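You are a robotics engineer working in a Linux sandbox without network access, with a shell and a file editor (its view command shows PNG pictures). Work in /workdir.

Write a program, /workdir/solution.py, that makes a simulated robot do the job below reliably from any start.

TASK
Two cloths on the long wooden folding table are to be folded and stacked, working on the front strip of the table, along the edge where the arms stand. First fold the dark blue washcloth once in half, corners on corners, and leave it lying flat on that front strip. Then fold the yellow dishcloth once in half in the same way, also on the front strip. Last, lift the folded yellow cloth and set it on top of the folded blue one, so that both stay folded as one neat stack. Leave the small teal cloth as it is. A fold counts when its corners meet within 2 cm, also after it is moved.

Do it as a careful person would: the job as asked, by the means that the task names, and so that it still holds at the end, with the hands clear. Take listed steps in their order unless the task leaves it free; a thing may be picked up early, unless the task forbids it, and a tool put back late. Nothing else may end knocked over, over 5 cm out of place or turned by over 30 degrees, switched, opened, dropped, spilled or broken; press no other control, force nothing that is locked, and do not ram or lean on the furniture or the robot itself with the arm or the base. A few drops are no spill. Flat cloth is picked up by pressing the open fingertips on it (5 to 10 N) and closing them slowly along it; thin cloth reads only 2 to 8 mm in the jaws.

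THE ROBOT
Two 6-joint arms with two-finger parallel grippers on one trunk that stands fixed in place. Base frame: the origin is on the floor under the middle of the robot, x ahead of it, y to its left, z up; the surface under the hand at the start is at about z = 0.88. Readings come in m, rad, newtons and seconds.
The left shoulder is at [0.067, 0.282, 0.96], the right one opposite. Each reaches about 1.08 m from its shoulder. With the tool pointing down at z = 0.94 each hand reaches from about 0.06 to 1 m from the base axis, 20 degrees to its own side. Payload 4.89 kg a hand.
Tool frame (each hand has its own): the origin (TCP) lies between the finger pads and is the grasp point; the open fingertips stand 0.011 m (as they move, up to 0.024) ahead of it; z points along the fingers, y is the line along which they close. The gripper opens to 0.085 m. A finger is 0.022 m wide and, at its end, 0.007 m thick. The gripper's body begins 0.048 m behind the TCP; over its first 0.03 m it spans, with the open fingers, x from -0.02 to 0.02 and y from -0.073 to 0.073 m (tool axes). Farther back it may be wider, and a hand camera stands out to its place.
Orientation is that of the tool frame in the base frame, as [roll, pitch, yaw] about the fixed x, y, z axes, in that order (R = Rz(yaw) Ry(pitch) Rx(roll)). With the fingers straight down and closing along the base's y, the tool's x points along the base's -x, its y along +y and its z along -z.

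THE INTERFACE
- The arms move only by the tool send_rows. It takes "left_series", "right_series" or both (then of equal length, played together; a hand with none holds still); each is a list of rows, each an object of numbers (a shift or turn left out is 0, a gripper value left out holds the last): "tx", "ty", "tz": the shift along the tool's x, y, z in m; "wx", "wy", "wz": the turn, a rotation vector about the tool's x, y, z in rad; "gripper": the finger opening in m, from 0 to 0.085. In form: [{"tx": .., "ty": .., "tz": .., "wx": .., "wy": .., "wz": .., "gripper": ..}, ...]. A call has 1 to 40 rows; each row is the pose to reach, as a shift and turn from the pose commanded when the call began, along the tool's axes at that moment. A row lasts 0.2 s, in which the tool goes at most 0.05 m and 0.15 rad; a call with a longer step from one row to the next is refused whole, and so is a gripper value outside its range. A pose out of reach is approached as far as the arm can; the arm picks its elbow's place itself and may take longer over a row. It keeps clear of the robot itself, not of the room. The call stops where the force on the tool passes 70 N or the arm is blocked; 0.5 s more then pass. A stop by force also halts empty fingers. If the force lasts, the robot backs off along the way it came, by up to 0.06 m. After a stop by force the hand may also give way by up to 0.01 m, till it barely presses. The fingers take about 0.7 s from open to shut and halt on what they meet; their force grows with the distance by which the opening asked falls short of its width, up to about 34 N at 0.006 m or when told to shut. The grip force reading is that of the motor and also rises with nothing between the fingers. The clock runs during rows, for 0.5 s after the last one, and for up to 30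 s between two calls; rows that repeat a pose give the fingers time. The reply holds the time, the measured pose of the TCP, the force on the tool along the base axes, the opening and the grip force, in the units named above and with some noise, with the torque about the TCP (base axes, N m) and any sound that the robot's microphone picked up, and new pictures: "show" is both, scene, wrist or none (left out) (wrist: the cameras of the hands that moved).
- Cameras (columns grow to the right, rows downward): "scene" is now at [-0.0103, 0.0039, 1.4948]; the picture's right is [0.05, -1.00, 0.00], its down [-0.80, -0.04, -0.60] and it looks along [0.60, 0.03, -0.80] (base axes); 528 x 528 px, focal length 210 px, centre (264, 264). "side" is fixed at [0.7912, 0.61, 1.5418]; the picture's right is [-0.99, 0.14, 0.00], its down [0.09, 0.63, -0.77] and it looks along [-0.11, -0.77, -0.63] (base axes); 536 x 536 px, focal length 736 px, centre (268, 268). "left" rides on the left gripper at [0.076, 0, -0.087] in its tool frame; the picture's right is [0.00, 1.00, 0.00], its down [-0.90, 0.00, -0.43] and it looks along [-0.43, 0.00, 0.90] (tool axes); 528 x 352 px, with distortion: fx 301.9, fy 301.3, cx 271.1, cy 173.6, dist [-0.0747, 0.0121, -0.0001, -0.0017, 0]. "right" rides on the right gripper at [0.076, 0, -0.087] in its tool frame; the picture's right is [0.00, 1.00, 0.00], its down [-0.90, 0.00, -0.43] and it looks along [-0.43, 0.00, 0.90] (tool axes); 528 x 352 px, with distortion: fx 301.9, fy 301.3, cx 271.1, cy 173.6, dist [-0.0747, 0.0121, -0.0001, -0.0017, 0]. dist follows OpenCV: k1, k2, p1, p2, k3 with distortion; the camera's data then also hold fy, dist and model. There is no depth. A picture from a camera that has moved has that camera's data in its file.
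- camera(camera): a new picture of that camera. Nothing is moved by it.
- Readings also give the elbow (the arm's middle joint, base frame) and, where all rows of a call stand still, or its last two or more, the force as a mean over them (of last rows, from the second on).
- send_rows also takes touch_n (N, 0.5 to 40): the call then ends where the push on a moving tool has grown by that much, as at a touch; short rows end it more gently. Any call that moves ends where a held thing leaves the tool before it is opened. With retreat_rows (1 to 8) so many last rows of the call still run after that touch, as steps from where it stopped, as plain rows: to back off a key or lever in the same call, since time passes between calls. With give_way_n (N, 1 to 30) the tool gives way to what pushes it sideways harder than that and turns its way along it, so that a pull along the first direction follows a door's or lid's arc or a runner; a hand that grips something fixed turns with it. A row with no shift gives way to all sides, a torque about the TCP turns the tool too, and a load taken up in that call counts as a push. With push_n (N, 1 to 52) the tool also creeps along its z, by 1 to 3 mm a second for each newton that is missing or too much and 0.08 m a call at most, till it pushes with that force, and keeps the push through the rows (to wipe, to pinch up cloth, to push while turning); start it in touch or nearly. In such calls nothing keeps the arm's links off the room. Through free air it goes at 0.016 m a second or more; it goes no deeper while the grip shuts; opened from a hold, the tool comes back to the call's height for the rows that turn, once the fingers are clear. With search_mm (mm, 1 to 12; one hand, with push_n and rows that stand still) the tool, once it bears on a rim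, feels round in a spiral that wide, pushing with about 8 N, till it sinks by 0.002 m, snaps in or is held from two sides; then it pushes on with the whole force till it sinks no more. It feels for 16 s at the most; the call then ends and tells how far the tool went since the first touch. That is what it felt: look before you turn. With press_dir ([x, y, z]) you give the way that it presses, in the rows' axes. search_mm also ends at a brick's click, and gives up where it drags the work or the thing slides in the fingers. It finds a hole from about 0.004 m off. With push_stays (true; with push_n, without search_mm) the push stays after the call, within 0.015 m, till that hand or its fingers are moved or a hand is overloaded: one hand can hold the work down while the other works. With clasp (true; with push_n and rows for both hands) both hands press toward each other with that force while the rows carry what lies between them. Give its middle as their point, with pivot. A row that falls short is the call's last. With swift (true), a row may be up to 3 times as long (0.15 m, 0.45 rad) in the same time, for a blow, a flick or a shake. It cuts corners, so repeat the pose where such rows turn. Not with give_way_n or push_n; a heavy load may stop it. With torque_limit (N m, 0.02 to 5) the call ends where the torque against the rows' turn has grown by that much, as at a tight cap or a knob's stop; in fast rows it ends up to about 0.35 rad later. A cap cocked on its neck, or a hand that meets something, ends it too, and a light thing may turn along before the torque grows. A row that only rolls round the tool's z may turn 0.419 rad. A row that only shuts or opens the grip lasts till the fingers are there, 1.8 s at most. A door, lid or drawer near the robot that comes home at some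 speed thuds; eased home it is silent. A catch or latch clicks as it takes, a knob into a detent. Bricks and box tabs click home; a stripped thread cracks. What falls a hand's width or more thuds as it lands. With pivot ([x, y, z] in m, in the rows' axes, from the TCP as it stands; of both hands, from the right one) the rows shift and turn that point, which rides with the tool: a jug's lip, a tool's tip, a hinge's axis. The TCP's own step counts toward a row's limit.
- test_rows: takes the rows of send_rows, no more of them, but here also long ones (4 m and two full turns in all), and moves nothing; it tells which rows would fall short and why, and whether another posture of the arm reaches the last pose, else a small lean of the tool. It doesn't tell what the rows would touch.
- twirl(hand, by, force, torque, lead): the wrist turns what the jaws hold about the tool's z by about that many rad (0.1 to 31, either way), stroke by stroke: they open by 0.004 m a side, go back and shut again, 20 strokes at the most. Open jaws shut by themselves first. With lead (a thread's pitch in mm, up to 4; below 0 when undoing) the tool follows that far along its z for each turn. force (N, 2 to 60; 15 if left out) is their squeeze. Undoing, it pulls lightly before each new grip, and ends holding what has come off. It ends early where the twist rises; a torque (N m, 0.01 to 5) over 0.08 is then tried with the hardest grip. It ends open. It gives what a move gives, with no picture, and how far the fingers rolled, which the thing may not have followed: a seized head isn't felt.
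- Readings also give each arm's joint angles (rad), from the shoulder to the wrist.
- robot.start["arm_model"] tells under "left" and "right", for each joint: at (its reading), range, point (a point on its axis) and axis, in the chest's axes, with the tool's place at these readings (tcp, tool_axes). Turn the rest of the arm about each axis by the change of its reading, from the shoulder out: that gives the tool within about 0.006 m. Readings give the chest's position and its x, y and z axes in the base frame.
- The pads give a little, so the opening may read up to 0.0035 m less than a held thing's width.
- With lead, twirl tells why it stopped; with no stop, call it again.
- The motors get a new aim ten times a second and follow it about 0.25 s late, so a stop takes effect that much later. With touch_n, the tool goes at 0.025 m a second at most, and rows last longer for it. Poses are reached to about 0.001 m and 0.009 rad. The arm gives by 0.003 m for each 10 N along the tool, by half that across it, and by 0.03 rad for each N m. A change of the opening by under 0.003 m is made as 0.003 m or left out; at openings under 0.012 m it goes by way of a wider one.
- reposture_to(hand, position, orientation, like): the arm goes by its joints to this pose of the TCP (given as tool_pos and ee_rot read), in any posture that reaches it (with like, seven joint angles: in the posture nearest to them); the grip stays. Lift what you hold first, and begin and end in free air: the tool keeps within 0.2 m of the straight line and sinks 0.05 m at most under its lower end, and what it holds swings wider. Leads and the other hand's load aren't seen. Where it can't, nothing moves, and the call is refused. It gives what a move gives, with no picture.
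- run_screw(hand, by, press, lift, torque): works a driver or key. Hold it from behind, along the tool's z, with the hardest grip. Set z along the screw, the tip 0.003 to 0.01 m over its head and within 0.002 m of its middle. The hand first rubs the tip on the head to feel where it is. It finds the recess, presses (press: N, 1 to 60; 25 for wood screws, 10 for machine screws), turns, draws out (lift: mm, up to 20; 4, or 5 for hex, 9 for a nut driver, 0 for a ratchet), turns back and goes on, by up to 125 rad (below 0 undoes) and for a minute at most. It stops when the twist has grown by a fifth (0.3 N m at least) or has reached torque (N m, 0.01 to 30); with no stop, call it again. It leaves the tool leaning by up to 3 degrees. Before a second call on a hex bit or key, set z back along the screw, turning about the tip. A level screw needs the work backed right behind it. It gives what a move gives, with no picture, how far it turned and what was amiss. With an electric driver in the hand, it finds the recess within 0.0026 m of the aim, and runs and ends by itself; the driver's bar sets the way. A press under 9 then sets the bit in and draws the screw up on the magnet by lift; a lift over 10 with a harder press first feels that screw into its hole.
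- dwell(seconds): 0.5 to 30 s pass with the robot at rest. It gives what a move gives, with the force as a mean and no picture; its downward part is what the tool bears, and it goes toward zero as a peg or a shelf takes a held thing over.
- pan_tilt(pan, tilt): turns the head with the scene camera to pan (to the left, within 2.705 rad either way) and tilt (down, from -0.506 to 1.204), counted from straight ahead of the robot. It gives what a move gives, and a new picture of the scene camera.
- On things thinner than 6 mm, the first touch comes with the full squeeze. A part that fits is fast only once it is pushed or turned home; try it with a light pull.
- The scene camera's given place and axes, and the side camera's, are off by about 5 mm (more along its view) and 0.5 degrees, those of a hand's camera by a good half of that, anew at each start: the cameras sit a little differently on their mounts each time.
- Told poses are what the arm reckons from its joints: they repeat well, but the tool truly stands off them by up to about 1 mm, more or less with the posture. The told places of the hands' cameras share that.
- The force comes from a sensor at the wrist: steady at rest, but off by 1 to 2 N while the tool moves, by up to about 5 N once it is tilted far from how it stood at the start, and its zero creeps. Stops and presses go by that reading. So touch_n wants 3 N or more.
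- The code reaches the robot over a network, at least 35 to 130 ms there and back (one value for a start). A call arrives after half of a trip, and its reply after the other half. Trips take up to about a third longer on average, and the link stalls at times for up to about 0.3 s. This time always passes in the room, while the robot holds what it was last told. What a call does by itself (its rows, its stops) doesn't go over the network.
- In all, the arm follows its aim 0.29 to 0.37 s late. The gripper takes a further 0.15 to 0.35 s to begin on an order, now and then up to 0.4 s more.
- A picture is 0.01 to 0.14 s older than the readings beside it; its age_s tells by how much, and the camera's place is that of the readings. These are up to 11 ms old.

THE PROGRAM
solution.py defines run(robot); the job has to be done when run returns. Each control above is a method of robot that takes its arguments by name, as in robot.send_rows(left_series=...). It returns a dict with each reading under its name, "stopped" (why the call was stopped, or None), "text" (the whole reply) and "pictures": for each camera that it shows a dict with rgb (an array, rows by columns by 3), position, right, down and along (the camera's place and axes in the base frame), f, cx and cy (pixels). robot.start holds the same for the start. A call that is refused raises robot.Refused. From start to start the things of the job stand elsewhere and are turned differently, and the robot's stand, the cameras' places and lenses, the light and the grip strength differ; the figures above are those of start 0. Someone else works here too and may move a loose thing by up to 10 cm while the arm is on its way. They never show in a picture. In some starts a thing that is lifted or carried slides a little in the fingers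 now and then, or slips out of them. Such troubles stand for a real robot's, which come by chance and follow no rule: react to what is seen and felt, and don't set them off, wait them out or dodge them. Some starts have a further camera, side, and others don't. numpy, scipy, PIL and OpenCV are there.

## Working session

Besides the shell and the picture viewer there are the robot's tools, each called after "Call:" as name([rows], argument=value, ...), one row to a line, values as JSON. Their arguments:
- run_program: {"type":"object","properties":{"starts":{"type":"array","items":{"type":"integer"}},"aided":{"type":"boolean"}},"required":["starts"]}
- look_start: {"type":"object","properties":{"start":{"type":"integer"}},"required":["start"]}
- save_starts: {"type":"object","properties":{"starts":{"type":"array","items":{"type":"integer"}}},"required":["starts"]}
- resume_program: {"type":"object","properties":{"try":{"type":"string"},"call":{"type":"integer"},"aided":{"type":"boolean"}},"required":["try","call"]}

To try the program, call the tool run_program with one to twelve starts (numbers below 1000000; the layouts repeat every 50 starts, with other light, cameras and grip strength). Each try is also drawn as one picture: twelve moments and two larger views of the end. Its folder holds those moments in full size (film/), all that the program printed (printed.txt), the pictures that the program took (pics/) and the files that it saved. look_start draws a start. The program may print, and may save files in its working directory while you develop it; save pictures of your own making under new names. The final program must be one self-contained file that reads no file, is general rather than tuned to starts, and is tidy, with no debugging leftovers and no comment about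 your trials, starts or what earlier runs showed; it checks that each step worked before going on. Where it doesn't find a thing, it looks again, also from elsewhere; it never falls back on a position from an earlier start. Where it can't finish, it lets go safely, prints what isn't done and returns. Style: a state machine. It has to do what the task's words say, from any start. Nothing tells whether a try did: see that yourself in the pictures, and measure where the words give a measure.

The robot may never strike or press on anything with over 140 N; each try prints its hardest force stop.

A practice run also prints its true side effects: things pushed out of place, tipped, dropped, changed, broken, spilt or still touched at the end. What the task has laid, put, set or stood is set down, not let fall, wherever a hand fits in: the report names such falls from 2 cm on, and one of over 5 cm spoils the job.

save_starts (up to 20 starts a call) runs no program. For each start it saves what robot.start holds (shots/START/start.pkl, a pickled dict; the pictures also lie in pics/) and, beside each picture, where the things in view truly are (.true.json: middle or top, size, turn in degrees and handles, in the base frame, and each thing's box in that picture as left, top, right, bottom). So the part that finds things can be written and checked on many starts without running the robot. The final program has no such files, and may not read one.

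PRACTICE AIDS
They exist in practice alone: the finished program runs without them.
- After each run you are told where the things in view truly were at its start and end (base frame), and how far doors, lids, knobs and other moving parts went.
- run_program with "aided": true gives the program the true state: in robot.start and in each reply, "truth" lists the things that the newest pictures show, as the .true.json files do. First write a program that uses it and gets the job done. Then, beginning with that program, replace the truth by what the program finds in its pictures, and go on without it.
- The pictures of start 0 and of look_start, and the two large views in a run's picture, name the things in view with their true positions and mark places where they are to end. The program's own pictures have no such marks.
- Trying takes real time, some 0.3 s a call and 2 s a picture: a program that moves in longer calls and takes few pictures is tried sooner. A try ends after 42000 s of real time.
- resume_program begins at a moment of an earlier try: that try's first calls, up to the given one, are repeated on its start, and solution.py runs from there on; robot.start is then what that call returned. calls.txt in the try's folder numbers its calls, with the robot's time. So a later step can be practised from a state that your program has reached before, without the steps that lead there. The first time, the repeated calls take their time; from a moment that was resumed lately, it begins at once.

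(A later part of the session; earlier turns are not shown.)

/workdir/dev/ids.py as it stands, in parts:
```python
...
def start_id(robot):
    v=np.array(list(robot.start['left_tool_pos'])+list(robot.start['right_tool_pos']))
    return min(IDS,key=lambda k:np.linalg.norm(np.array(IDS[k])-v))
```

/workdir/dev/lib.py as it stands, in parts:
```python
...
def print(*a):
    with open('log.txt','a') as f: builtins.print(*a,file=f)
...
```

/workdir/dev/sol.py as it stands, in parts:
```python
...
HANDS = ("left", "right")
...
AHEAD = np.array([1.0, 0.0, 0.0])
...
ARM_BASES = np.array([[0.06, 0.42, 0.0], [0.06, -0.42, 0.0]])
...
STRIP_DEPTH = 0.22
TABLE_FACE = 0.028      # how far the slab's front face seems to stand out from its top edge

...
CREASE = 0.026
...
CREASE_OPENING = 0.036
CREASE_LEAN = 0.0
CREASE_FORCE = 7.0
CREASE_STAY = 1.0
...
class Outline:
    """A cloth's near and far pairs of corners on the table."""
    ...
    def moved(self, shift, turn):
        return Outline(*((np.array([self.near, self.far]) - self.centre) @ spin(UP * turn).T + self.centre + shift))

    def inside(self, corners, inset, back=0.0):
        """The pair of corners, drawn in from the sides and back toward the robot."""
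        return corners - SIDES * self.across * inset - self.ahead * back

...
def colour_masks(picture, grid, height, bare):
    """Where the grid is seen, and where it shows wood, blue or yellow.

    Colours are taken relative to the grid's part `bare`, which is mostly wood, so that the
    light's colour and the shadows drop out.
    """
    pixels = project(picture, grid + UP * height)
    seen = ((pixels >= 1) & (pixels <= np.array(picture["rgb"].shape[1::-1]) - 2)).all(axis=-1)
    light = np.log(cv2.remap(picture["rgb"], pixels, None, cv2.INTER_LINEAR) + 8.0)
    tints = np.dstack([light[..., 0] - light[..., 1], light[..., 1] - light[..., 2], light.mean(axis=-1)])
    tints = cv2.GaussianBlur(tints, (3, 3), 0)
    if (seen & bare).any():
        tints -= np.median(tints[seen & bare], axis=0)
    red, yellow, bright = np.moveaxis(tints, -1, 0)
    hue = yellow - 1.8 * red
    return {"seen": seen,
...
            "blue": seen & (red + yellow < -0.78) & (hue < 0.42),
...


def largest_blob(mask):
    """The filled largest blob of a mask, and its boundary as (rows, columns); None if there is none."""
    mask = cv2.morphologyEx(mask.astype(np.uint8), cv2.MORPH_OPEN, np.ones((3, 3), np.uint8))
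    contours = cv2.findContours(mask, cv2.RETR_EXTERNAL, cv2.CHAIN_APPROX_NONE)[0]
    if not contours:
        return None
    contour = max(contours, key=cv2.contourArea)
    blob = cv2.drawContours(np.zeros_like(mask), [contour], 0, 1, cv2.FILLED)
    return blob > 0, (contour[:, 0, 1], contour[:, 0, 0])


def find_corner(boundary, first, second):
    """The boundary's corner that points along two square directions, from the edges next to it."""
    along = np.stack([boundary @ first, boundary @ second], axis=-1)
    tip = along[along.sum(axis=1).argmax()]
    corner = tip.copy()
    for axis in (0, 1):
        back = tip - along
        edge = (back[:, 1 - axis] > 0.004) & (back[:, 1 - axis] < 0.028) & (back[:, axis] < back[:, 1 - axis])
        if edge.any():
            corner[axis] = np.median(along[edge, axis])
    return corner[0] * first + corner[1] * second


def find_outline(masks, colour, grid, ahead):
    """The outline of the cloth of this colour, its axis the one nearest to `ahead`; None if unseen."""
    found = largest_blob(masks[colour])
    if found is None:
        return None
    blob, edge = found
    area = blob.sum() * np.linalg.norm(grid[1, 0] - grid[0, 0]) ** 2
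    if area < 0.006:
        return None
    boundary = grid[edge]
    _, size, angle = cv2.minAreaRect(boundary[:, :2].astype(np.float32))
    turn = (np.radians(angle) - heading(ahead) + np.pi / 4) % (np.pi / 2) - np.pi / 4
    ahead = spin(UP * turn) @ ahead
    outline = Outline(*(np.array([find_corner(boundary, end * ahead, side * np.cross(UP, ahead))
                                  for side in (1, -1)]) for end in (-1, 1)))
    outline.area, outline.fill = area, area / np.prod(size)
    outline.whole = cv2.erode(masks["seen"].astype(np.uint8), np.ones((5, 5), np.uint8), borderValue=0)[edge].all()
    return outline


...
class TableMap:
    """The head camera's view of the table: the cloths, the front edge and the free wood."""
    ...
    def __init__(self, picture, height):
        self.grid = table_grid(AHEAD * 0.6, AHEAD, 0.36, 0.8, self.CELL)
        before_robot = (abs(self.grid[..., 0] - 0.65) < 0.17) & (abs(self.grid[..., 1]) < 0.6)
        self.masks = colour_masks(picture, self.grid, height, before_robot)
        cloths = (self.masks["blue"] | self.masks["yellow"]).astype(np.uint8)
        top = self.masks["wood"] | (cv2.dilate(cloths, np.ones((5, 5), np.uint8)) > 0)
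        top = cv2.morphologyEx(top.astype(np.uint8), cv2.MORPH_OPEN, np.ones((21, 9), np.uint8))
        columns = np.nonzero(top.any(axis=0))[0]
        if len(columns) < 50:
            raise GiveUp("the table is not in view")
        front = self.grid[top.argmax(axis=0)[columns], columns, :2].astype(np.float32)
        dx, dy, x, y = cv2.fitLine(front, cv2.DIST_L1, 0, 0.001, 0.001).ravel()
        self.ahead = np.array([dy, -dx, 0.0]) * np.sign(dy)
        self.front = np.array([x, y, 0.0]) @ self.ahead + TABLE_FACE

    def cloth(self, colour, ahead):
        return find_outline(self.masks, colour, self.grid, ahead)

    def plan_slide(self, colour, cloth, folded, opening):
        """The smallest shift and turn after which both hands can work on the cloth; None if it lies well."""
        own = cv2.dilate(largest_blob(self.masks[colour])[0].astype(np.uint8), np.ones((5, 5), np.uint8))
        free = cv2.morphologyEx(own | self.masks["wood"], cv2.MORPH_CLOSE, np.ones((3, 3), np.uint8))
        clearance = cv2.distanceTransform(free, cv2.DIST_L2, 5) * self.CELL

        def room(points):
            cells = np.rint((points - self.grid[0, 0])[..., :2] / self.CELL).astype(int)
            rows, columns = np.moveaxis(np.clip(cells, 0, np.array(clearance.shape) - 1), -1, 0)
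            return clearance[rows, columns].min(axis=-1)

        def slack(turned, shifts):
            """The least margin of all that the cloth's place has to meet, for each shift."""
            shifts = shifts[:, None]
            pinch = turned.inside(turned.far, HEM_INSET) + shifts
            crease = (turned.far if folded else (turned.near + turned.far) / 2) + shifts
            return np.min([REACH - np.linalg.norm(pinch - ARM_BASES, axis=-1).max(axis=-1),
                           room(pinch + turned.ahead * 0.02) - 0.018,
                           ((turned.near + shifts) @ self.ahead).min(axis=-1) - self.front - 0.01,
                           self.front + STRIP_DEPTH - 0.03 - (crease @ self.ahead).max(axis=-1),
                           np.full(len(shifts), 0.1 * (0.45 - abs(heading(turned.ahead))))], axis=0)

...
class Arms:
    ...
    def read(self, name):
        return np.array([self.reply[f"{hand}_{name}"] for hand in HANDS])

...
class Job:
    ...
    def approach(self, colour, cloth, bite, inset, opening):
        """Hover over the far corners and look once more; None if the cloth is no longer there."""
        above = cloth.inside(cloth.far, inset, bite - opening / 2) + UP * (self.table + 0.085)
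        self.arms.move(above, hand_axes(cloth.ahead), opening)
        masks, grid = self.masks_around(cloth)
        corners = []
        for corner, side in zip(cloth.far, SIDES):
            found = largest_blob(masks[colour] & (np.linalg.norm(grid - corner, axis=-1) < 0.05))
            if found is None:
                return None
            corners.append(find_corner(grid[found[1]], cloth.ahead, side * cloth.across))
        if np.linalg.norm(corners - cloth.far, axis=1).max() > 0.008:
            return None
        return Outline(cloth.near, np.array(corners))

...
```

```bash
cd /workdir/dev; python3 - <<'E'
s=open('sol.py').read()
old=s[s.index("def largest_blob(mask):"):s.index("def find_corner(")]
new='''def largest_blob(mask, ground):
    """The largest blob of a mask that lies on `ground`, filled, and its boundary as (rows, columns)."""
    mask = cv2.morphologyEx(mask.astype(np.uint8), cv2.MORPH_OPEN, np.ones((3, 3), np.uint8))
    contours = cv2.findContours(mask, cv2.RETR_EXTERNAL, cv2.CHAIN_APPROX_NONE)[0]
    for contour in sorted(contours, key=cv2.contourArea, reverse=True):
        blob = cv2.drawContours(np.zeros_like(mask), [contour], 0, 1, cv2.FILLED)
        if ground[grown(blob, 6) & ~grown(blob, 3)].mean() > 0.4:
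            return blob > 0, (contour[:, 0, 1], contour[:, 0, 0])
    return None


'''
s=s.replace(old,'''def grown(mask, cells):
    return cv2.dilate(mask.astype(np.uint8), np.ones((2 * cells + 1,) * 2, np.uint8)) > 0


'''+new)
s=s.replace('''    return {"seen": seen,
            "wood": seen & (abs(red + yellow) < 0.3) & (abs(hue) < 0.25) & (bright > -0.8),
            "blue": seen & (red + yellow < -0.78) & (hue < 0.42),
            "yellow": seen & (yellow > 0.1) & (hue > 0.25)}''','''    masks = {"seen": seen,
             "wood": seen & (abs(red + yellow) < 0.3) & (abs(hue) < 0.25) & (bright > -0.8),
             "blue": seen & (red + yellow < -0.78) & (hue < 0.42),
             "yellow": seen & (yellow > 0.1) & (hue > 0.25)}
    masks["table"] = masks["wood"] | grown(masks["blue"] | masks["yellow"], 2)
    return masks''')
s=s.replace("found = largest_blob(masks[colour])",'found = largest_blob(masks[colour], masks["table"])')
s=s.replace('''outline.whole = cv2.erode(masks["seen"].astype(np.uint8), np.ones((5, 5), np.uint8), borderValue=0)[edge].all()''','''outline.whole = not grown(np.pad(~masks["seen"][1:-1, 1:-1], 1, constant_values=True), 2)[edge].any()''')
s=s.replace('''        cloths = (self.masks["blue"] | self.masks["yellow"]).astype(np.uint8)
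        top = self.masks["wood"] | (cv2.dilate(cloths, np.ones((5, 5), np.uint8)) > 0)
        top = cv2.morphologyEx(top.astype(np.uint8),''','''        top = cv2.morphologyEx(self.masks["table"].astype(np.uint8),''')
s=s.replace('''        own = cv2.dilate(largest_blob(self.masks[colour])[0].astype(np.uint8), np.ones((5, 5), np.uint8))
        free = cv2.morphologyEx(own | self.masks["wood"], cv2''','''        own = grown(largest_blob(self.masks[colour], self.masks["table"])[0], 2)
        free = cv2.morphologyEx((own | self.masks["wood"]).astype(np.uint8), cv2''')
s=s.replace("found = largest_blob(masks[colour] & (np.linalg.norm(grid - corner, axis=-1) < 0.05))",'found = largest_blob(masks[colour] & (np.linalg.norm(grid - corner, axis=-1) < 0.05), masks["table"])')
s=s.replace("TABLE_FACE = 0.028 ","TABLE_FACE = 0.038 ").replace("room(pinch + turned.ahead * 0.02) - 0.018","room(pinch + turned.ahead * 0.02) - 0.028").replace("- self.front - 0.01,","- self.front - 0.002,")
open('sol.py','w').write(s)
E
cat > t4.py <<'E'
import pickle,glob,json,time
from sol import *
from PIL import Image
np.set_printoptions(precision=3,suppress=True,linewidth=200)
ims=[]
for s in range(20):
    st=pickle.load(open(f'../shots/{s}/start.pkl','rb'))
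    th={}
    for f in glob.glob(f'../shots/{s}/pics/*.true.json'):
        for t in json.load(open(f))['things']: th.setdefault(t['name'],t)
    T=TableMap(st['pictures']['scene'],0.882); fr=th['folding table front']['top'][0]-0.11; oy=th['folding table front']['top'][1]-0.04
    o=f"{s:2d} off {fr-0.385:.2f},{oy:+.2f}"
    for c,n in(('blue','blue washcloth'),('yellow','yellow dishcloth')):
        C=np.array(th[n]['own_corners'])*[1,1,0]; k=T.cloth(c,AHEAD)
        p=T.plan_slide(c,k,False,0.034)
        o+=f" | {c} plan {p and (p[0][:2].tolist().__repr__()[:0],np.round(p[0][:2],3).tolist(),round(float(p[1]),2))}"
        if p:
            K=Outline(C[[0,1]],C[[3,2]]).moved(*p); pin=K.inside(K.far,0.016)
            o+=f" edge {K.near[:,0].min()-fr:.3f} scale {fr+0.255-(pin[1,0]+0.025):.3f} y {pin[1,1]-oy:.3f} reach {np.linalg.norm(pin-ARM_BASES,axis=1).max():.3f}"
    print(o)
    if s in(0,2,7,16): ims.append((np.dstack([T.masks['yellow'],T.masks['wood'],T.masks['blue']])*255).astype(np.uint8)[::-1,::-1])
Image.fromarray(np.vstack([np.hstack(ims[:2]),np.hstack(ims[2:])])).resize((1600,720),0).save('/tmp/m.png')
E
python3 t4.py | sed "s/'', //"
```

```text
 0 off 0.00,+0.00 | blue plan None | yellow plan ([-0.015, -0.005], -0.05) edge 0.017 scale 0.016 y -0.346 reach 0.842
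 1 off 0.05,+0.05 | blue plan None | yellow plan ([-0.015, 0.0], -0.05) edge 0.017 scale 0.016 y -0.341 reach 0.837
 2 off 0.10,+0.05 | blue plan None | yellow plan ([-0.02, 0.0], 0.0) edge 0.016 scale 0.017 y -0.336 reach 0.865
 3 off 0.05,+0.00 | blue plan None | yellow plan ([-0.02, 0.01], 0.0) edge 0.016 scale 0.017 y -0.326 reach 0.856
 4 off 0.10,+0.05 | blue plan None | yellow plan ([-0.02, 0.02], -0.05) edge 0.012 scale 0.021 y -0.321 reach 0.857
 5 off 0.05,+0.00 | blue plan None | yellow plan ([-0.025, 0.0], 0.05) edge 0.015 scale 0.018 y -0.331 reach 0.854
 6 off 0.05,+0.00 | blue plan None | yellow plan ([-0.025, 0.02], 0.05) edge 0.015 scale 0.018 y -0.311 reach 0.840
 7 off 0.10,-0.05 | blue plan None | yellow plan ([-0.025, 0.08], 0.15) edge 0.011 scale 0.011 y -0.241 reach 0.857
 8 off 0.05,+0.05 | blue plan None | yellow plan ([-0.02, 0.0], -0.05) edge 0.012 scale 0.021 y -0.341 reach 0.834
 9 off 0.00,+0.00 | blue plan None | yellow plan ([-0.015, -0.005], -0.05) edge 0.017 scale 0.016 y -0.346 reach 0.842
10 off 0.00,+0.00 | blue plan None | yellow plan ([-0.01, 0.005], -0.15) edge 0.016 scale 0.019 y -0.344 reach 0.849
11 off 0.00,+0.05 | blue plan None | yellow plan ([-0.015, 0.0], -0.05) edge 0.017 scale 0.016 y -0.341 reach 0.802
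12 off 0.00,+0.00 | blue plan None | yellow plan ([-0.01, 0.0], -0.1) edge 0.019 scale 0.015 y -0.345 reach 0.848
13 off 0.00,+0.00 | blue plan None | yellow plan ([-0.02, 0.0], 0.0) edge 0.016 scale 0.017 y -0.336 reach 0.829
14 off 0.05,+0.00 | blue plan None | yellow plan ([-0.02, 0.02], 0.0) edge 0.016 scale 0.017 y -0.316 reach 0.849
15 off 0.10,+0.00 | blue plan None | yellow plan ([-0.03, 0.025], 0.1) edge 0.010 scale 0.020 y -0.301 reach 0.863
16 off 0.10,+0.00 | blue plan None | yellow plan ([-0.025, 0.035], 0.05) edge 0.015 scale 0.018 y -0.296 reach 0.865
17 off 0.00,+0.00 | blue plan None | yellow plan ([-0.005, 0.015], -0.2) edge 0.018 scale 0.019 y -0.338 reach 0.851
18 off 0.05,-0.05 | blue plan None | yellow plan ([-0.025, 0.03], 0.05) edge 0.015 scale 0.018 y -0.301 reach 0.868
19 off 0.05,+0.00 | blue plan None | yellow plan ([-0.025, 0.0], 0.05) edge 0.015 scale 0.018 y -0.331 reach 0.854
```

View /tmp/m.png

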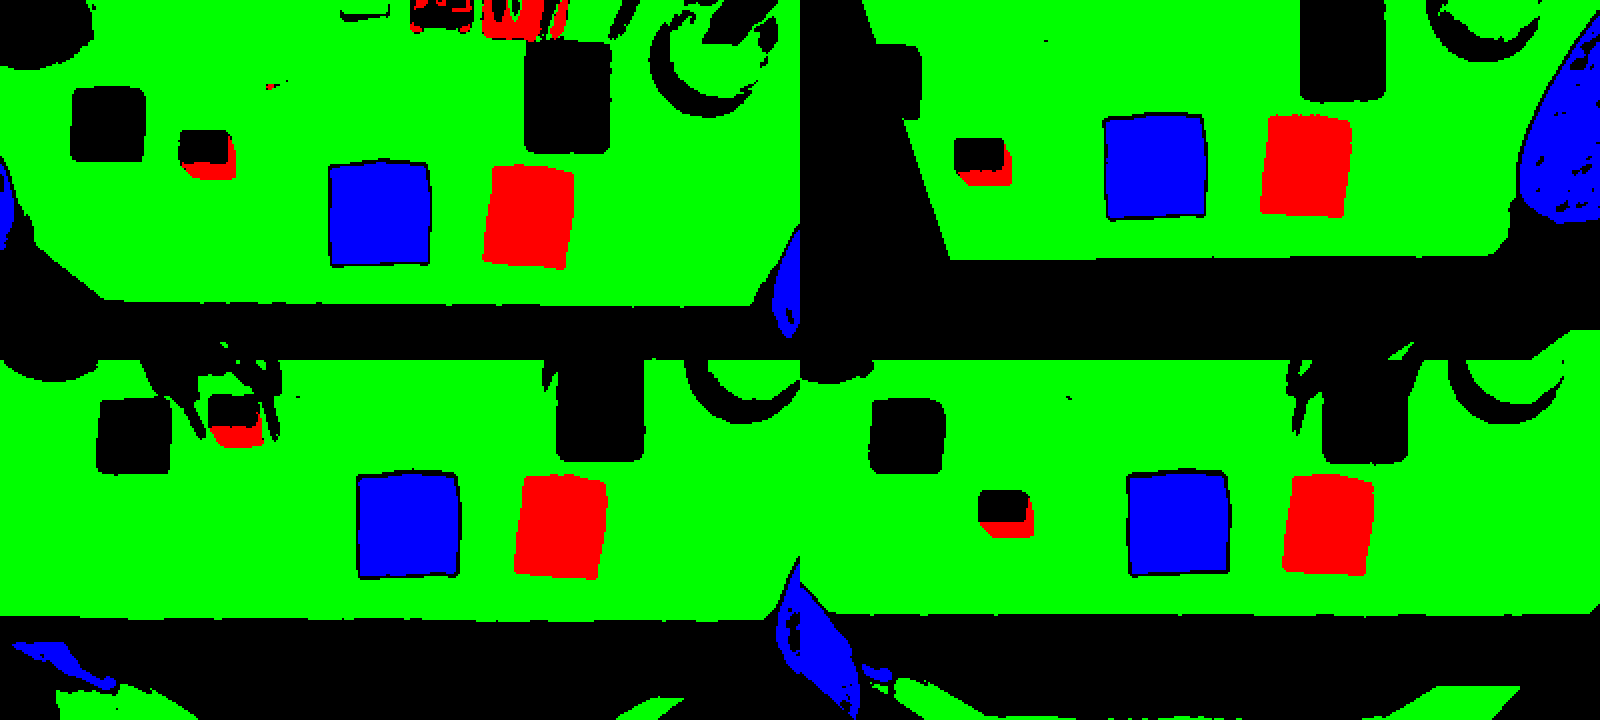

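```bash
cd /workdir/dev; cat > wrap.py <<'E'

# ===================== dev wrapper
import builtins, pickle
from PIL import Image
np.set_printoptions(precision=4, suppress=True, linewidth=200)
def log(*a):
    with open('log.txt','a') as f: builtins.print(*a,file=f)
def mm(v): return np.round(1000*np.asarray(v,float)).astype(int).tolist()
DEV=dict(n=0,state='',truth={},rec=[])
class Proxy:
    def __init__(s,r): s._r=r; s.start=r.start; s.Refused=r.Refused
    def __getattr__(s,k): return getattr(s._r,k)
    def _keep(s,o):
        for t in o.get('truth') or []:
            if t['name'] in('blue washcloth','yellow dishcloth'): DEV['truth'][t['name'].split()[0]]=t
        for cam,pic in (o.get('pictures') or {}).items():
            DEV['n']+=1; f=f"v{DEV['n']:02d}_{cam}_{DEV['state']}"
            Image.fromarray(pic['rgb']).save(f+'.png')
            pickle.dump(dict(pic={k:v for k,v in pic.items() if k!='rgb'},truth=dict(DEV['truth']),state=DEV['state']),open(f+'.pkl','wb'))
        return o
    def camera(s,**k): return s._keep(s._r.camera(**k))
    def pan_tilt(s,**k): return s._keep(s._r.pan_tilt(**k))
    def send_rows(s,**k):
        L=s._keep(s._r.send_rows(**k))
        log(f"   [{L['clock']:.1f}] {'push' if 'push_n' in k else 'move'}",' | '.join(f"{mm(L[h+'_tool_pos'])} Fz={L[h+'_wrist_force'][2]:.1f} g={1000*L[h+'_finger_gap']:.1f} gf={L[h+'_finger_force']}" for h in HANDS),('STOP '+L['stopped']) if L['stopped'] else '')
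        return L
def true_c(c):
    t=DEV['truth'].get(c); return None if t is None else np.array(t['own_corners'])
def true_gap(c):
    C=true_c(c); return None if C is None else mm(C[[3,2]]-C[[0,1]])
def note(**k): DEV['rec'].append(k); pickle.dump(DEV['rec'],open('rec.pkl','wb')); log('NOTE',k)
def hook(name):
    f=getattr(Job,name)
    def g(self,*a,**k):
        r=f(self,*a,**k); c=a[0]; C=true_c(c)
        if r is None: note(what=name,state=DEV['state'],colour=c,found=False)
        else:
            d=dict(what=name,state=DEV['state'],colour=c,depths=mm(r.depths),widths=mm(r.widths),near=mm(r.near[:,:2]),far=mm(r.far[:,:2]),fill=round(float(getattr(r,'fill',0)),3),off=np.round(1000*np.array(self.camera_offsets),1).tolist())
            if C is not None: d.update(true=mm(C),gap=true_gap(c),top=DEV['truth'][c]['top_z'],centre=mm(DEV['truth'][c]['centre']))
            note(**d)
        return r
    setattr(Job,name,g)
for n_ in('look_at','approach'): hook(n_)
def hook_state(name):
    f=getattr(Job,name)
    def g(self):
        DEV['state']=name; log('STATE',name,self.steps[:1]); return f(self)
    g.__name__=name; setattr(Job,name,g)
_src=[k for k,v in vars(Job).items() if callable(v)]
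for n_ in _src[_src.index('survey'):]: hook_state(n_)
_run=run
def run(robot):
    k=start_id(robot); v=VARIANTS.get(k,{}); globals().update(v); note(what='variant',id=k,**v)
    _run(Proxy(robot))
E
cat > build.sh <<'E'
#!/bin/bash
cd /workdir/dev; cat sol.py ids.py var.py wrap.py > ../solution.py; python3 -m py_compile ../solution.py
E
chmod +x build.sh
cat > var.py <<'E'
VARIANTS={1:dict(CREASE_LEAN=0.09),2:dict(CREASE_STAY=-1.0),3:dict(CREASE_LEAN=0.09,CREASE_FORCE=10.0,CREASE=0.03,CREASE_OPENING=0.04),4:dict(CREASE_STAY=0.0,CREASE_LEAN=0.05)}
E
./build.sh
```

```text
(no output)
```

Call:
run_program(starts=[0,1,2,3,4,7], aided=true)

```text
start 0: the program ran to its end; ended at 101 s after 70 calls; force stops 0; side effects: none; picture: runs/008_start0/film.png
truly, at the start (base frame, m): blue washcloth middle [0.528, 0.038, 0.883], its own corners [[0.421, 0.135, 0.883], [0.429, -0.063, 0.883], [0.628, -0.055, 0.884], [0.62, 0.142, 0.884]], 100% lying open; folding table front top [0.495, 0.04, 0.88], turned -90.0 degrees; yellow dishcloth middle [0.528, -0.262, 0.881], its own corners [[0.434, -0.168, 0.881], [0.421, -0.336, 0.881], [0.617, -0.352, 0.883], [0.631, -0.185, 0.881]], 100% lying open; sponge middle [0.625, 0.37, 0.896]; stain brush middle [0.625, 0.24, 0.897], turned -80.0 degrees; kitchen scale tare button middle [0.664, -0.385, 0.899], slid to -0.0 (shut 0.0, open 0.002); dosing cup middle [0.735, 0.41, 0.91], turned -90.0 degrees; kitchen scale middle [0.75, -0.33, 0.889], turned -90.0 degrees; brass door key middle [0.785, 0.245, 0.881], turned -70.0 degrees; sock drawer middle [0.597, -0.18, 0.75], slid to -0.0 (shut 0.0, open 0.336); teal baby washcloth middle [0.699, 0.577, 0.883], its own corners [[0.627, 0.649, 0.884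], [0.629, 0.511, 0.883], [0.766, 0.508, 0.885], [0.765, 0.646, 0.883]], 100% lying open; stain kit drawer middle [0.597, 0.26, 0.75], slid to 0.0 (shut 0.0, open 0.336); detergent pump middle [1.017, 0.34, 1.046], slid to -0.0 (shut 0.0, open 0.018); clothes peg leg middle [0.933, -0.233, 0.889], turned to -0.0 degrees (shut 0.0, open 22.0); clothes peg middle [0.935, -0.222, 0.889], turned 0.0 degrees; clothes peg middle [0.935, -0.256, 0.889], turned 0.0 degrees
truly, at the end (base frame, m): blue washcloth middle [0.474, 0.036, 0.886], its own corners [[0.423, 0.135, 0.883], [0.429, -0.063, 0.883], [0.429, -0.058, 0.895], [0.43, 0.138, 0.891]], 54% lying open; folding table front top [0.495, 0.04, 0.88], turned -90.0 degrees; yellow dishcloth middle [0.477, 0.037, 0.895], its own corners [[0.434, 0.118, 0.894], [0.445, -0.049, 0.893], [0.435, -0.042, 0.903], [0.439, 0.122, 0.904]], 47% lying open; stain brush middle [0.625, 0.24, 0.897], turned -80.0 degrees; sponge middle [0.625, 0.37, 0.896]; kitchen scale tare button middle [0.664, -0.385, 0.899], slid to -0.0 (shut 0.0, open 0.002); kitchen scale middle [0.75, -0.33, 0.889], turned -90.0 degrees; dosing cup middle [0.735, 0.41, 0.91], turned -90.0 degrees; stain kit drawer middle [0.597, 0.26, 0.75], slid to 0.0 (shut 0.0, open 0.336); sock drawer middle [0.597, -0.18, 0.75], slid to -0.0 (shut 0.0, open 0.336)
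truly, parts that move: kitchen scale tare button slides from 0 (shut) to 2 (open) mm: -0 at the start, -0 to -0 on the way, -0 at the end; sock drawer slides from 0 (shut) to 336 (open) mm: -0 at the start, -0 to -0 on the way, -0 at the end; stain kit drawer slides from 0 (shut) to 336 (open) mm: 0 at the start, 0 to 0 on the way, 0 at the end; detergent pump slides from 0 (shut) to 18 (open) mm: -0 at the start, -0 to -0 on the way, -0 at the end; clothes peg leg turns from 0 (shut) to 22 (open) degrees: -0 at the start, -0 to -0 on the way, -0 at the end; clothes peg leg turns from 0 (shut) to 22 (open) degrees: -0 at the start, -0 to -0 on the way, -0 at the end; clothes peg leg turns from 0 (shut) to 22 (open) degrees: -0 at the start, -0 to -0 on the way, -0 at the end; spare pacs drawer slides from 0 (shut) to 336 (open) mm: 0 at the start, 0 to 0 on the way, 0 at the end

start 1: the program ran to its end; ended at 99 s after 69 calls; force stops 0; side effects: none; picture: runs/008_start1/film.png
truly, at the start (base frame, m): blue washcloth middle [0.578, 0.088, 0.883], its own corners [[0.471, 0.185, 0.883], [0.479, -0.013, 0.883], [0.678, -0.005, 0.884], [0.67, 0.192, 0.884]], 100% lying open; folding table front top [0.545, 0.09, 0.88], turned -90.0 degrees; yellow dishcloth middle [0.578, -0.212, 0.881], its own corners [[0.484, -0.118, 0.881], [0.471, -0.286, 0.881], [0.667, -0.302, 0.883], [0.681, -0.135, 0.881]], 100% lying open; sponge middle [0.586, 0.42, 0.896]; dosing cup middle [0.696, 0.46, 0.91], turned -90.0 degrees; stain brush middle [0.586, 0.29, 0.897], turned -80.0 degrees; kitchen scale tare button middle [0.714, -0.335, 0.899], slid to -0.0 (shut 0.0, open 0.002); brass door key middle [0.835, 0.295, 0.881], turned -70.0 degrees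; kitchen scale middle [0.8, -0.28, 0.889], turned -90.0 degrees; teal baby washcloth middle [0.749, 0.627, 0.883], its own corners [[0.677, 0.699, 0.884], [0.679, 0.561, 0.883], [0.816, 0.558, 0.885], [0.815, 0.696, 0.883]], 100% lying open; sock drawer middle [0.647, -0.13, 0.75], slid to -0.0 (shut 0.0, open 0.336); stain kit drawer middle [0.647, 0.31, 0.75], slid to 0.0 (shut 0.0, open 0.336)
truly, at the end (base frame, m): blue washcloth middle [0.525, 0.087, 0.886], its own corners [[0.474, 0.185, 0.883], [0.482, -0.012, 0.883], [0.481, -0.01, 0.894], [0.477, 0.186, 0.891]], 54% lying open; folding table front top [0.545, 0.09, 0.88], turned -90.0 degrees; yellow dishcloth middle [0.527, 0.086, 0.895], its own corners [[0.483, 0.169, 0.894], [0.491, 0.001, 0.893], [0.488, 0.006, 0.902], [0.487, 0.17, 0.904]], 48% lying open; stain brush middle [0.586, 0.29, 0.897], turned -80.0 degrees; kitchen scale tare button middle [0.714, -0.335, 0.899], slid to -0.0 (shut 0.0, open 0.002); sponge middle [0.586, 0.42, 0.896]; kitchen scale middle [0.8, -0.28, 0.889], turned -90.0 degrees; dosing cup middle [0.696, 0.46, 0.91], turned -90.0 degrees; brass door key middle [0.835, 0.295, 0.881], turned -70.0 degrees; sock drawer middle [0.647, -0.13, 0.75], slid to -0.0 (shut 0.0, open 0.336); stain kit drawer middle [0.647, 0.31, 0.75], slid to 0.0 (shut 0.0, open 0.336)
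truly, parts that move: kitchen scale tare button slides from 0 (shut) to 2 (open) mm: -0 at the start, -0 to -0 on the way, -0 at the end; sock drawer slides from 0 (shut) to 336 (open) mm: -0 at the start, -0 to -0 on the way, -0 at the end; stain kit drawer slides from 0 (shut) to 336 (open) mm: 0 at the start, 0 to 0 on the way, 0 at the end; clothes peg leg turns from 0 (shut) to 22 (open) degrees: -0 at the start, -0 to -0 on the way, -0 at the end; clothes peg leg turns from 0 (shut) to 22 (open) degrees: -0 at the start, -0 to -0 on the way, -0 at the end; spare pacs drawer slides from 0 (shut) to 336 (open) mm: 0 at the start, 0 to 0 on the way, 0 at the end; clothes peg leg turns from 0 (shut) to 22 (open) degrees: -0 at the start, -0 to -0 on the way, -0 at the end; clothes peg leg turns from 0 (shut) to 22 (open) degrees: -0 at the start, -0 to -0 on the way, -0 at the end

start 2: the program ran to its end; ended at 107 s after 70 calls; force stops 0; side effects: none; picture: runs/008_start2/film.png
truly, at the start (base frame, m): blue washcloth middle [0.628, 0.088, 0.883], its own corners [[0.521, 0.185, 0.883], [0.529, -0.013, 0.883], [0.728, -0.005, 0.884], [0.72, 0.192, 0.884]], 100% lying open; folding table front top [0.595, 0.09, 0.88], turned -90.0 degrees; yellow dishcloth middle [0.628, -0.212, 0.881], its own corners [[0.534, -0.118, 0.881], [0.521, -0.286, 0.881], [0.717, -0.302, 0.883], [0.731, -0.135, 0.881]], 100% lying open; kitchen scale tare button middle [0.764, -0.335, 0.899], slid to -0.0 (shut 0.0, open 0.002); kitchen scale middle [0.85, -0.28, 0.889], turned -90.0 degrees; stain brush middle [0.625, 0.29, 0.897], turned -80.0 degrees; sponge middle [0.625, 0.42, 0.896]; dosing cup middle [0.735, 0.46, 0.91], turned -90.0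 degrees; sock drawer middle [0.697, -0.13, 0.75], slid to -0.0 (shut 0.0, open 0.336); hand crank washer lid middle [0.941, -0.57, 1.056], turned to -0.0 degrees (shut 0.0, open 105.0); hand washer crank middle [0.95, -0.585, 1.001], turned to -0.0 degrees (shut 0.0, open 360.0); clothes peg leg middle [1.033, -0.251, 0.889], turned to -0.0 degrees (shut 0.0, open 22.0); clothes peg middle [1.035, -0.24, 0.889], turned 0.0 degrees; hand crank washer middle [0.961, -0.57, 0.967], turned -90.0 degrees; clothes peg leg middle [1.033, -0.217, 0.889], turned to -0.0 degrees (shut 0.0, open 22.0); clothes peg middle [1.035, -0.206, 0.889], turned 0.0 degrees
truly, at the end (base frame, m): blue washcloth middle [0.574, 0.087, 0.886], its own corners [[0.525, 0.186, 0.883], [0.532, -0.011, 0.883], [0.529, -0.011, 0.893], [0.524, 0.185, 0.895]], 54% lying open; folding table front top [0.595, 0.09, 0.88], turned -90.0 degrees; yellow dishcloth middle [0.571, 0.086, 0.895], its own corners [[0.531, 0.173, 0.893], [0.53, 0.005, 0.896], [0.539, 0.005, 0.904], [0.535, 0.168, 0.904]], 47% lying open; stain brush middle [0.625, 0.29, 0.897], turned -80.0 degrees; sponge middle [0.625, 0.42, 0.896]; kitchen scale tare button middle [0.764, -0.335, 0.899], slid to -0.0 (shut 0.0, open 0.002); dosing cup middle [0.735, 0.46, 0.91], turned -90.0 degrees; kitchen scale middle [0.85, -0.28, 0.889], turned -90.0 degrees; stain kit drawer middle [0.697, 0.31, 0.75], slid to 0.0 (shut 0.0, open 0.336); sock drawer middle [0.697, -0.13, 0.75], slid to -0.0 (shut 0.0, open 0.336); brass door key middle [0.885, 0.295, 0.881], turned -70.0 degrees
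truly, parts that move: kitchen scale tare button slides from 0 (shut) to 2 (open) mm: -0 at the start, -0 to -0 on the way, -0 at the end; sock drawer slides from 0 (shut) to 336 (open) mm: -0 at the start, -0 to -0 on the way, -0 at the end; hand crank washer lid turns from 0 (shut) to 105 (open) degrees: -0 at the start, -0 to -0 on the way, -0 at the end; hand washer crank turns from 0 (shut) to 360 (open) degrees: -0 at the start, -0 to -0 on the way, -0 at the end; clothes peg leg turns from 0 (shut) to 22 (open) degrees: -0 at the start, -0 to -0 on the way, -0 at the end; clothes peg leg turns from 0 (shut) to 22 (open) degrees: -0 at the start, -0 to -0 on the way, -0 at the end; stain kit drawer slides from 0 (shut) to 336 (open) mm: 0 at the start, 0 to 0 on the way, 0 at the end; clothes peg leg turns from 0 (shut) to 22 (open) degrees: -0 at the start, -0 to -0 on the way, -0 at the end

start 3: the program ran to its end; ended at 97 s after 69 calls; force stops 0; side effects: none; picture: runs/008_start3/film.png
truly, at the start (base frame, m): blue washcloth middle [0.578, 0.038, 0.883], its own corners [[0.471, 0.135, 0.883], [0.479, -0.063, 0.883], [0.678, -0.055, 0.884], [0.67, 0.142, 0.884]], 100% lying open; folding table front top [0.545, 0.04, 0.88], turned -90.0 degrees; yellow dishcloth middle [0.578, -0.262, 0.881], its own corners [[0.484, -0.168, 0.881], [0.471, -0.336, 0.881], [0.667, -0.352, 0.883], [0.681, -0.185, 0.881]], 100% lying open; kitchen scale tare button middle [0.714, -0.385, 0.899], slid to -0.0 (shut 0.0, open 0.002); stain brush middle [0.577, 0.24, 0.897], turned -80.0 degrees; kitchen scale middle [0.8, -0.33, 0.889], turned -90.0 degrees; sponge middle [0.577, 0.37, 0.896]; dosing cup middle [0.687, 0.41, 0.91],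 turned -90.0 degrees; sock drawer middle [0.647, -0.18, 0.75], slid to -0.0 (shut 0.0, open 0.336); hand crank washer lid middle [0.891, -0.62, 1.056], turned to -0.0 degrees (shut 0.0, open 105.0); clothes peg leg middle [0.983, -0.301, 0.889], turned to -0.0 degrees (shut 0.0, open 22.0); clothes peg middle [0.985, -0.29, 0.889], turned 0.0 degrees; clothes peg leg middle [0.983, -0.267, 0.889], turned to -0.0 degrees (shut 0.0, open 22.0); clothes peg middle [0.985, -0.256, 0.889], turned 0.0 degrees; clothes peg leg middle [0.983, -0.233, 0.889], turned to -0.0 degrees (shut 0.0, open 22.0); peg tray middle [0.985, -0.245, 0.892], turned -90.0 degrees
truly, at the end (base frame, m): blue washcloth middle [0.525, 0.035, 0.886], its own corners [[0.476, 0.135, 0.883], [0.479, -0.063, 0.883], [0.48, -0.06, 0.895], [0.481, 0.135, 0.892]], 54% lying open; folding table front top [0.545, 0.04, 0.88], turned -90.0 degrees; yellow dishcloth middle [0.527, 0.034, 0.895], its own corners [[0.485, 0.118, 0.894], [0.49, -0.05, 0.893], [0.482, -0.049, 0.9], [0.486, 0.116, 0.904]], 49% lying open; stain brush middle [0.577, 0.24, 0.897], turned -80.0 degrees; sponge middle [0.577, 0.37, 0.896]; dosing cup middle [0.687, 0.41, 0.91], turned -90.0 degrees; kitchen scale tare button middle [0.714, -0.385, 0.899], slid to -0.0 (shut 0.0, open 0.002); kitchen scale middle [0.8, -0.33, 0.889], turned -90.0 degrees; brass door key middle [0.835, 0.245, 0.881], turned -70.0 degrees; stain kit drawer middle [0.647, 0.26, 0.75], slid to 0.0 (shut 0.0, open 0.336); sock drawer middle [0.647, -0.18, 0.75], slid to -0.0 (shut 0.0, open 0.336)
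truly, parts that move: kitchen scale tare button slides from 0 (shut) to 2 (open) mm: -0 at the start, -0 to -0 on the way, -0 at the end; sock drawer slides from 0 (shut) to 336 (open) mm: -0 at the start, -0 to -0 on the way, -0 at the end; hand crank washer lid turns from 0 (shut) to 105 (open) degrees: -0 at the start, -0 to -0 on the way, -0 at the end; clothes peg leg turns from 0 (shut) to 22 (open) degrees: -0 at the start, -0 to -0 on the way, -0 at the end; clothes peg leg turns from 0 (shut) to 22 (open) degrees: -0 at the start, -0 to -0 on the way, -0 at the end; clothes peg leg turns from 0 (shut) to 22 (open) degrees: -0 at the start, -0 to -0 on the way, -0 at the end; stain kit drawer slides from 0 (shut) to 336 (open) mm: 0 at the start, 0 to 0 on the way, 0 at the end; spare pacs drawer slides from 0 (shut) to 336 (open) mm: 0 at the start, 0 to 0 on the way, 0 at the end

start 4: the program ran to its end; ended at 105 s after 71 calls; force stops 0; side effects: none; picture: runs/008_start4/film.png
truly, at the start (base frame, m): blue washcloth middle [0.628, 0.088, 0.883], its own corners [[0.521, 0.185, 0.883], [0.529, -0.013, 0.883], [0.728, -0.005, 0.884], [0.72, 0.192, 0.884]], 100% lying open; folding table front top [0.595, 0.09, 0.88], turned -90.0 degrees; yellow dishcloth middle [0.628, -0.212, 0.881], its own corners [[0.534, -0.118, 0.881], [0.521, -0.286, 0.881], [0.717, -0.302, 0.883], [0.731, -0.135, 0.881]], 100% lying open; stain brush middle [0.659, 0.29, 0.897], turned -80.0 degrees; kitchen scale tare button middle [0.764, -0.335, 0.899], slid to -0.0 (shut 0.0, open 0.002); sponge middle [0.659, 0.42, 0.896]; kitchen scale middle [0.85, -0.28, 0.889], turned -90.0 degrees; sock drawer middle [0.697, -0.13, 0.75], slid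 to -0.0 (shut 0.0, open 0.336); dosing cup middle [0.769, 0.46, 0.91], turned -90.0 degrees
truly, at the end (base frame, m): blue washcloth middle [0.572, 0.087, 0.886], its own corners [[0.524, 0.185, 0.883], [0.532, -0.012, 0.883], [0.526, -0.011, 0.894], [0.52, 0.185, 0.894]], 55% lying open; folding table front top [0.595, 0.09, 0.88], turned -90.0 degrees; yellow dishcloth middle [0.57, 0.086, 0.897], its own corners [[0.524, 0.167, 0.894], [0.565, 0.014, 0.893], [0.528, 0.003, 0.897], [0.527, 0.167, 0.904]], 48% lying open; stain brush middle [0.659, 0.29, 0.897], turned -80.0 degrees; sponge middle [0.659, 0.42, 0.896]; kitchen scale tare button middle [0.764, -0.335, 0.899], slid to -0.0 (shut 0.0, open 0.002); kitchen scale middle [0.85, -0.28, 0.889], turned -90.0 degrees; dosing cup middle [0.769, 0.46, 0.91], turned -90.0 degrees; stain kit drawer middle [0.697, 0.31, 0.75], slid to 0.0 (shut 0.0, open 0.336); sock drawer middle [0.697, -0.13, 0.75], slid to -0.0 (shut 0.0, open 0.336); brass door key middle [0.885, 0.295, 0.881], turned -70.0 degrees
truly, parts that move: kitchen scale tare button slides from 0 (shut) to 2 (open) mm: -0 at the start, -0 to -0 on the way, -0 at the end; sock drawer slides from 0 (shut) to 336 (open) mm: -0 at the start, -0 to -0 on the way, -0 at the end; stain kit drawer slides from 0 (shut) to 336 (open) mm: 0 at the start, 0 to 0 on the way, 0 at the end; clothes peg leg turns from 0 (shut) to 22 (open) degrees: -0 at the start, -0 to -0 on the way, -0 at the end; clothes peg leg turns from 0 (shut) to 22 (open) degrees: -0 at the start, -0 to -0 on the way, -0 at the end; clothes peg leg turns from 0 (shut) to 22 (open) degrees: -0 at the start, -0 to -0 on the way, -0 at the end; spare pacs drawer slides from 0 (shut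) to 336 (open) mm: 0 at the start, 0 to 0 on the way, 0 at the end; hand crank washer lid turns from 0 (shut) to 105 (open) degrees: -0 at the start, -0 to -0 on the way, -0 at the end

start 7: the program ran to its end; ended at 103 s after 69 calls; force stops 0; side effects: none; picture: runs/008_start7/film.png
truly, at the start (base frame, m): blue washcloth middle [0.628, -0.012, 0.883], its own corners [[0.521, 0.085, 0.883], [0.529, -0.113, 0.883], [0.728, -0.105, 0.884], [0.72, 0.092, 0.884]], 100% lying open; folding table front top [0.595, -0.01, 0.88], turned -90.0 degrees; yellow dishcloth middle [0.628, -0.312, 0.881], its own corners [[0.534, -0.218, 0.881], [0.521, -0.386, 0.881], [0.717, -0.402, 0.883], [0.731, -0.235, 0.881]], 100% lying open; kitchen scale tare button middle [0.764, -0.435, 0.899], slid to -0.0 (shut 0.0, open 0.002); kitchen scale middle [0.85, -0.38, 0.889], turned -90.0 degrees; sock drawer middle [0.697, -0.23, 0.75], slid to -0.0 (shut 0.0, open 0.336); stain brush middle [0.812, 0.19, 0.897], turned -80.0 degrees; sponge middle [0.812, 0.32, 0.896]; stain kit drawer middle [0.697, 0.21, 0.75], slid to 0.0 (shut 0.0, open 0.336); brass door key middle [0.885, 0.195, 0.881], turned -70.0 degrees
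truly, at the end (base frame, m): blue washcloth middle [0.574, -0.014, 0.886], its own corners [[0.524, 0.086, 0.883], [0.528, -0.112, 0.883], [0.532, -0.111, 0.895], [0.529, 0.084, 0.891]], 54% lying open; folding table front top [0.595, -0.01, 0.88], turned -90.0 degrees; yellow dishcloth middle [0.577, -0.015, 0.895], its own corners [[0.537, 0.068, 0.894], [0.547, -0.099, 0.893], [0.537, -0.094, 0.905], [0.532, 0.069, 0.902]], 51% lying open; stain brush middle [0.812, 0.19, 0.897], turned -80.0 degrees; sponge middle [0.812, 0.32, 0.896]; kitchen scale tare button middle [0.764, -0.435, 0.899], slid to -0.0 (shut 0.0, open 0.002); stain kit drawer middle [0.697, 0.21, 0.75], slid to 0.0 (shut 0.0, open 0.336); sock drawer middle [0.697, -0.23, 0.75], slid to -0.0 (shut 0.0, open 0.336); kitchen scale middle [0.85, -0.38, 0.889], turned -90.0 degrees; brass door key middle [0.885, 0.195, 0.881], turned -70.0 degrees
truly, parts that move: kitchen scale tare button slides from 0 (shut) to 2 (open) mm: -0 at the start, -0 to -0 on the way, -0 at the end; sock drawer slides from 0 (shut) to 336 (open) mm: -0 at the start, -0 to -0 on the way, -0 at the end; stain kit drawer slides from 0 (shut) to 336 (open) mm: 0 at the start, 0 to 0 on the way, 0 at the end; clothes peg leg turns from 0 (shut) to 22 (open) degrees: -0 at the start, -0 to -0 on the way, -0 at the end; spare pacs drawer slides from 0 (shut) to 336 (open) mm: 0 at the start, 0 to 0 on the way, 0 at the end; clothes peg leg turns from 0 (shut) to 22 (open) degrees: -0 at the start, -0 to -0 on the way, -0 at the end; clothes peg leg turns from 0 (shut) to 22 (open) degrees: -0 at the start, -0 to -0 on the way, -0 at the end; clothes peg leg turns from 0 (shut) to 22 (open) degrees: -0 at the start, -0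 to -0 on the way, -0 at the end
```

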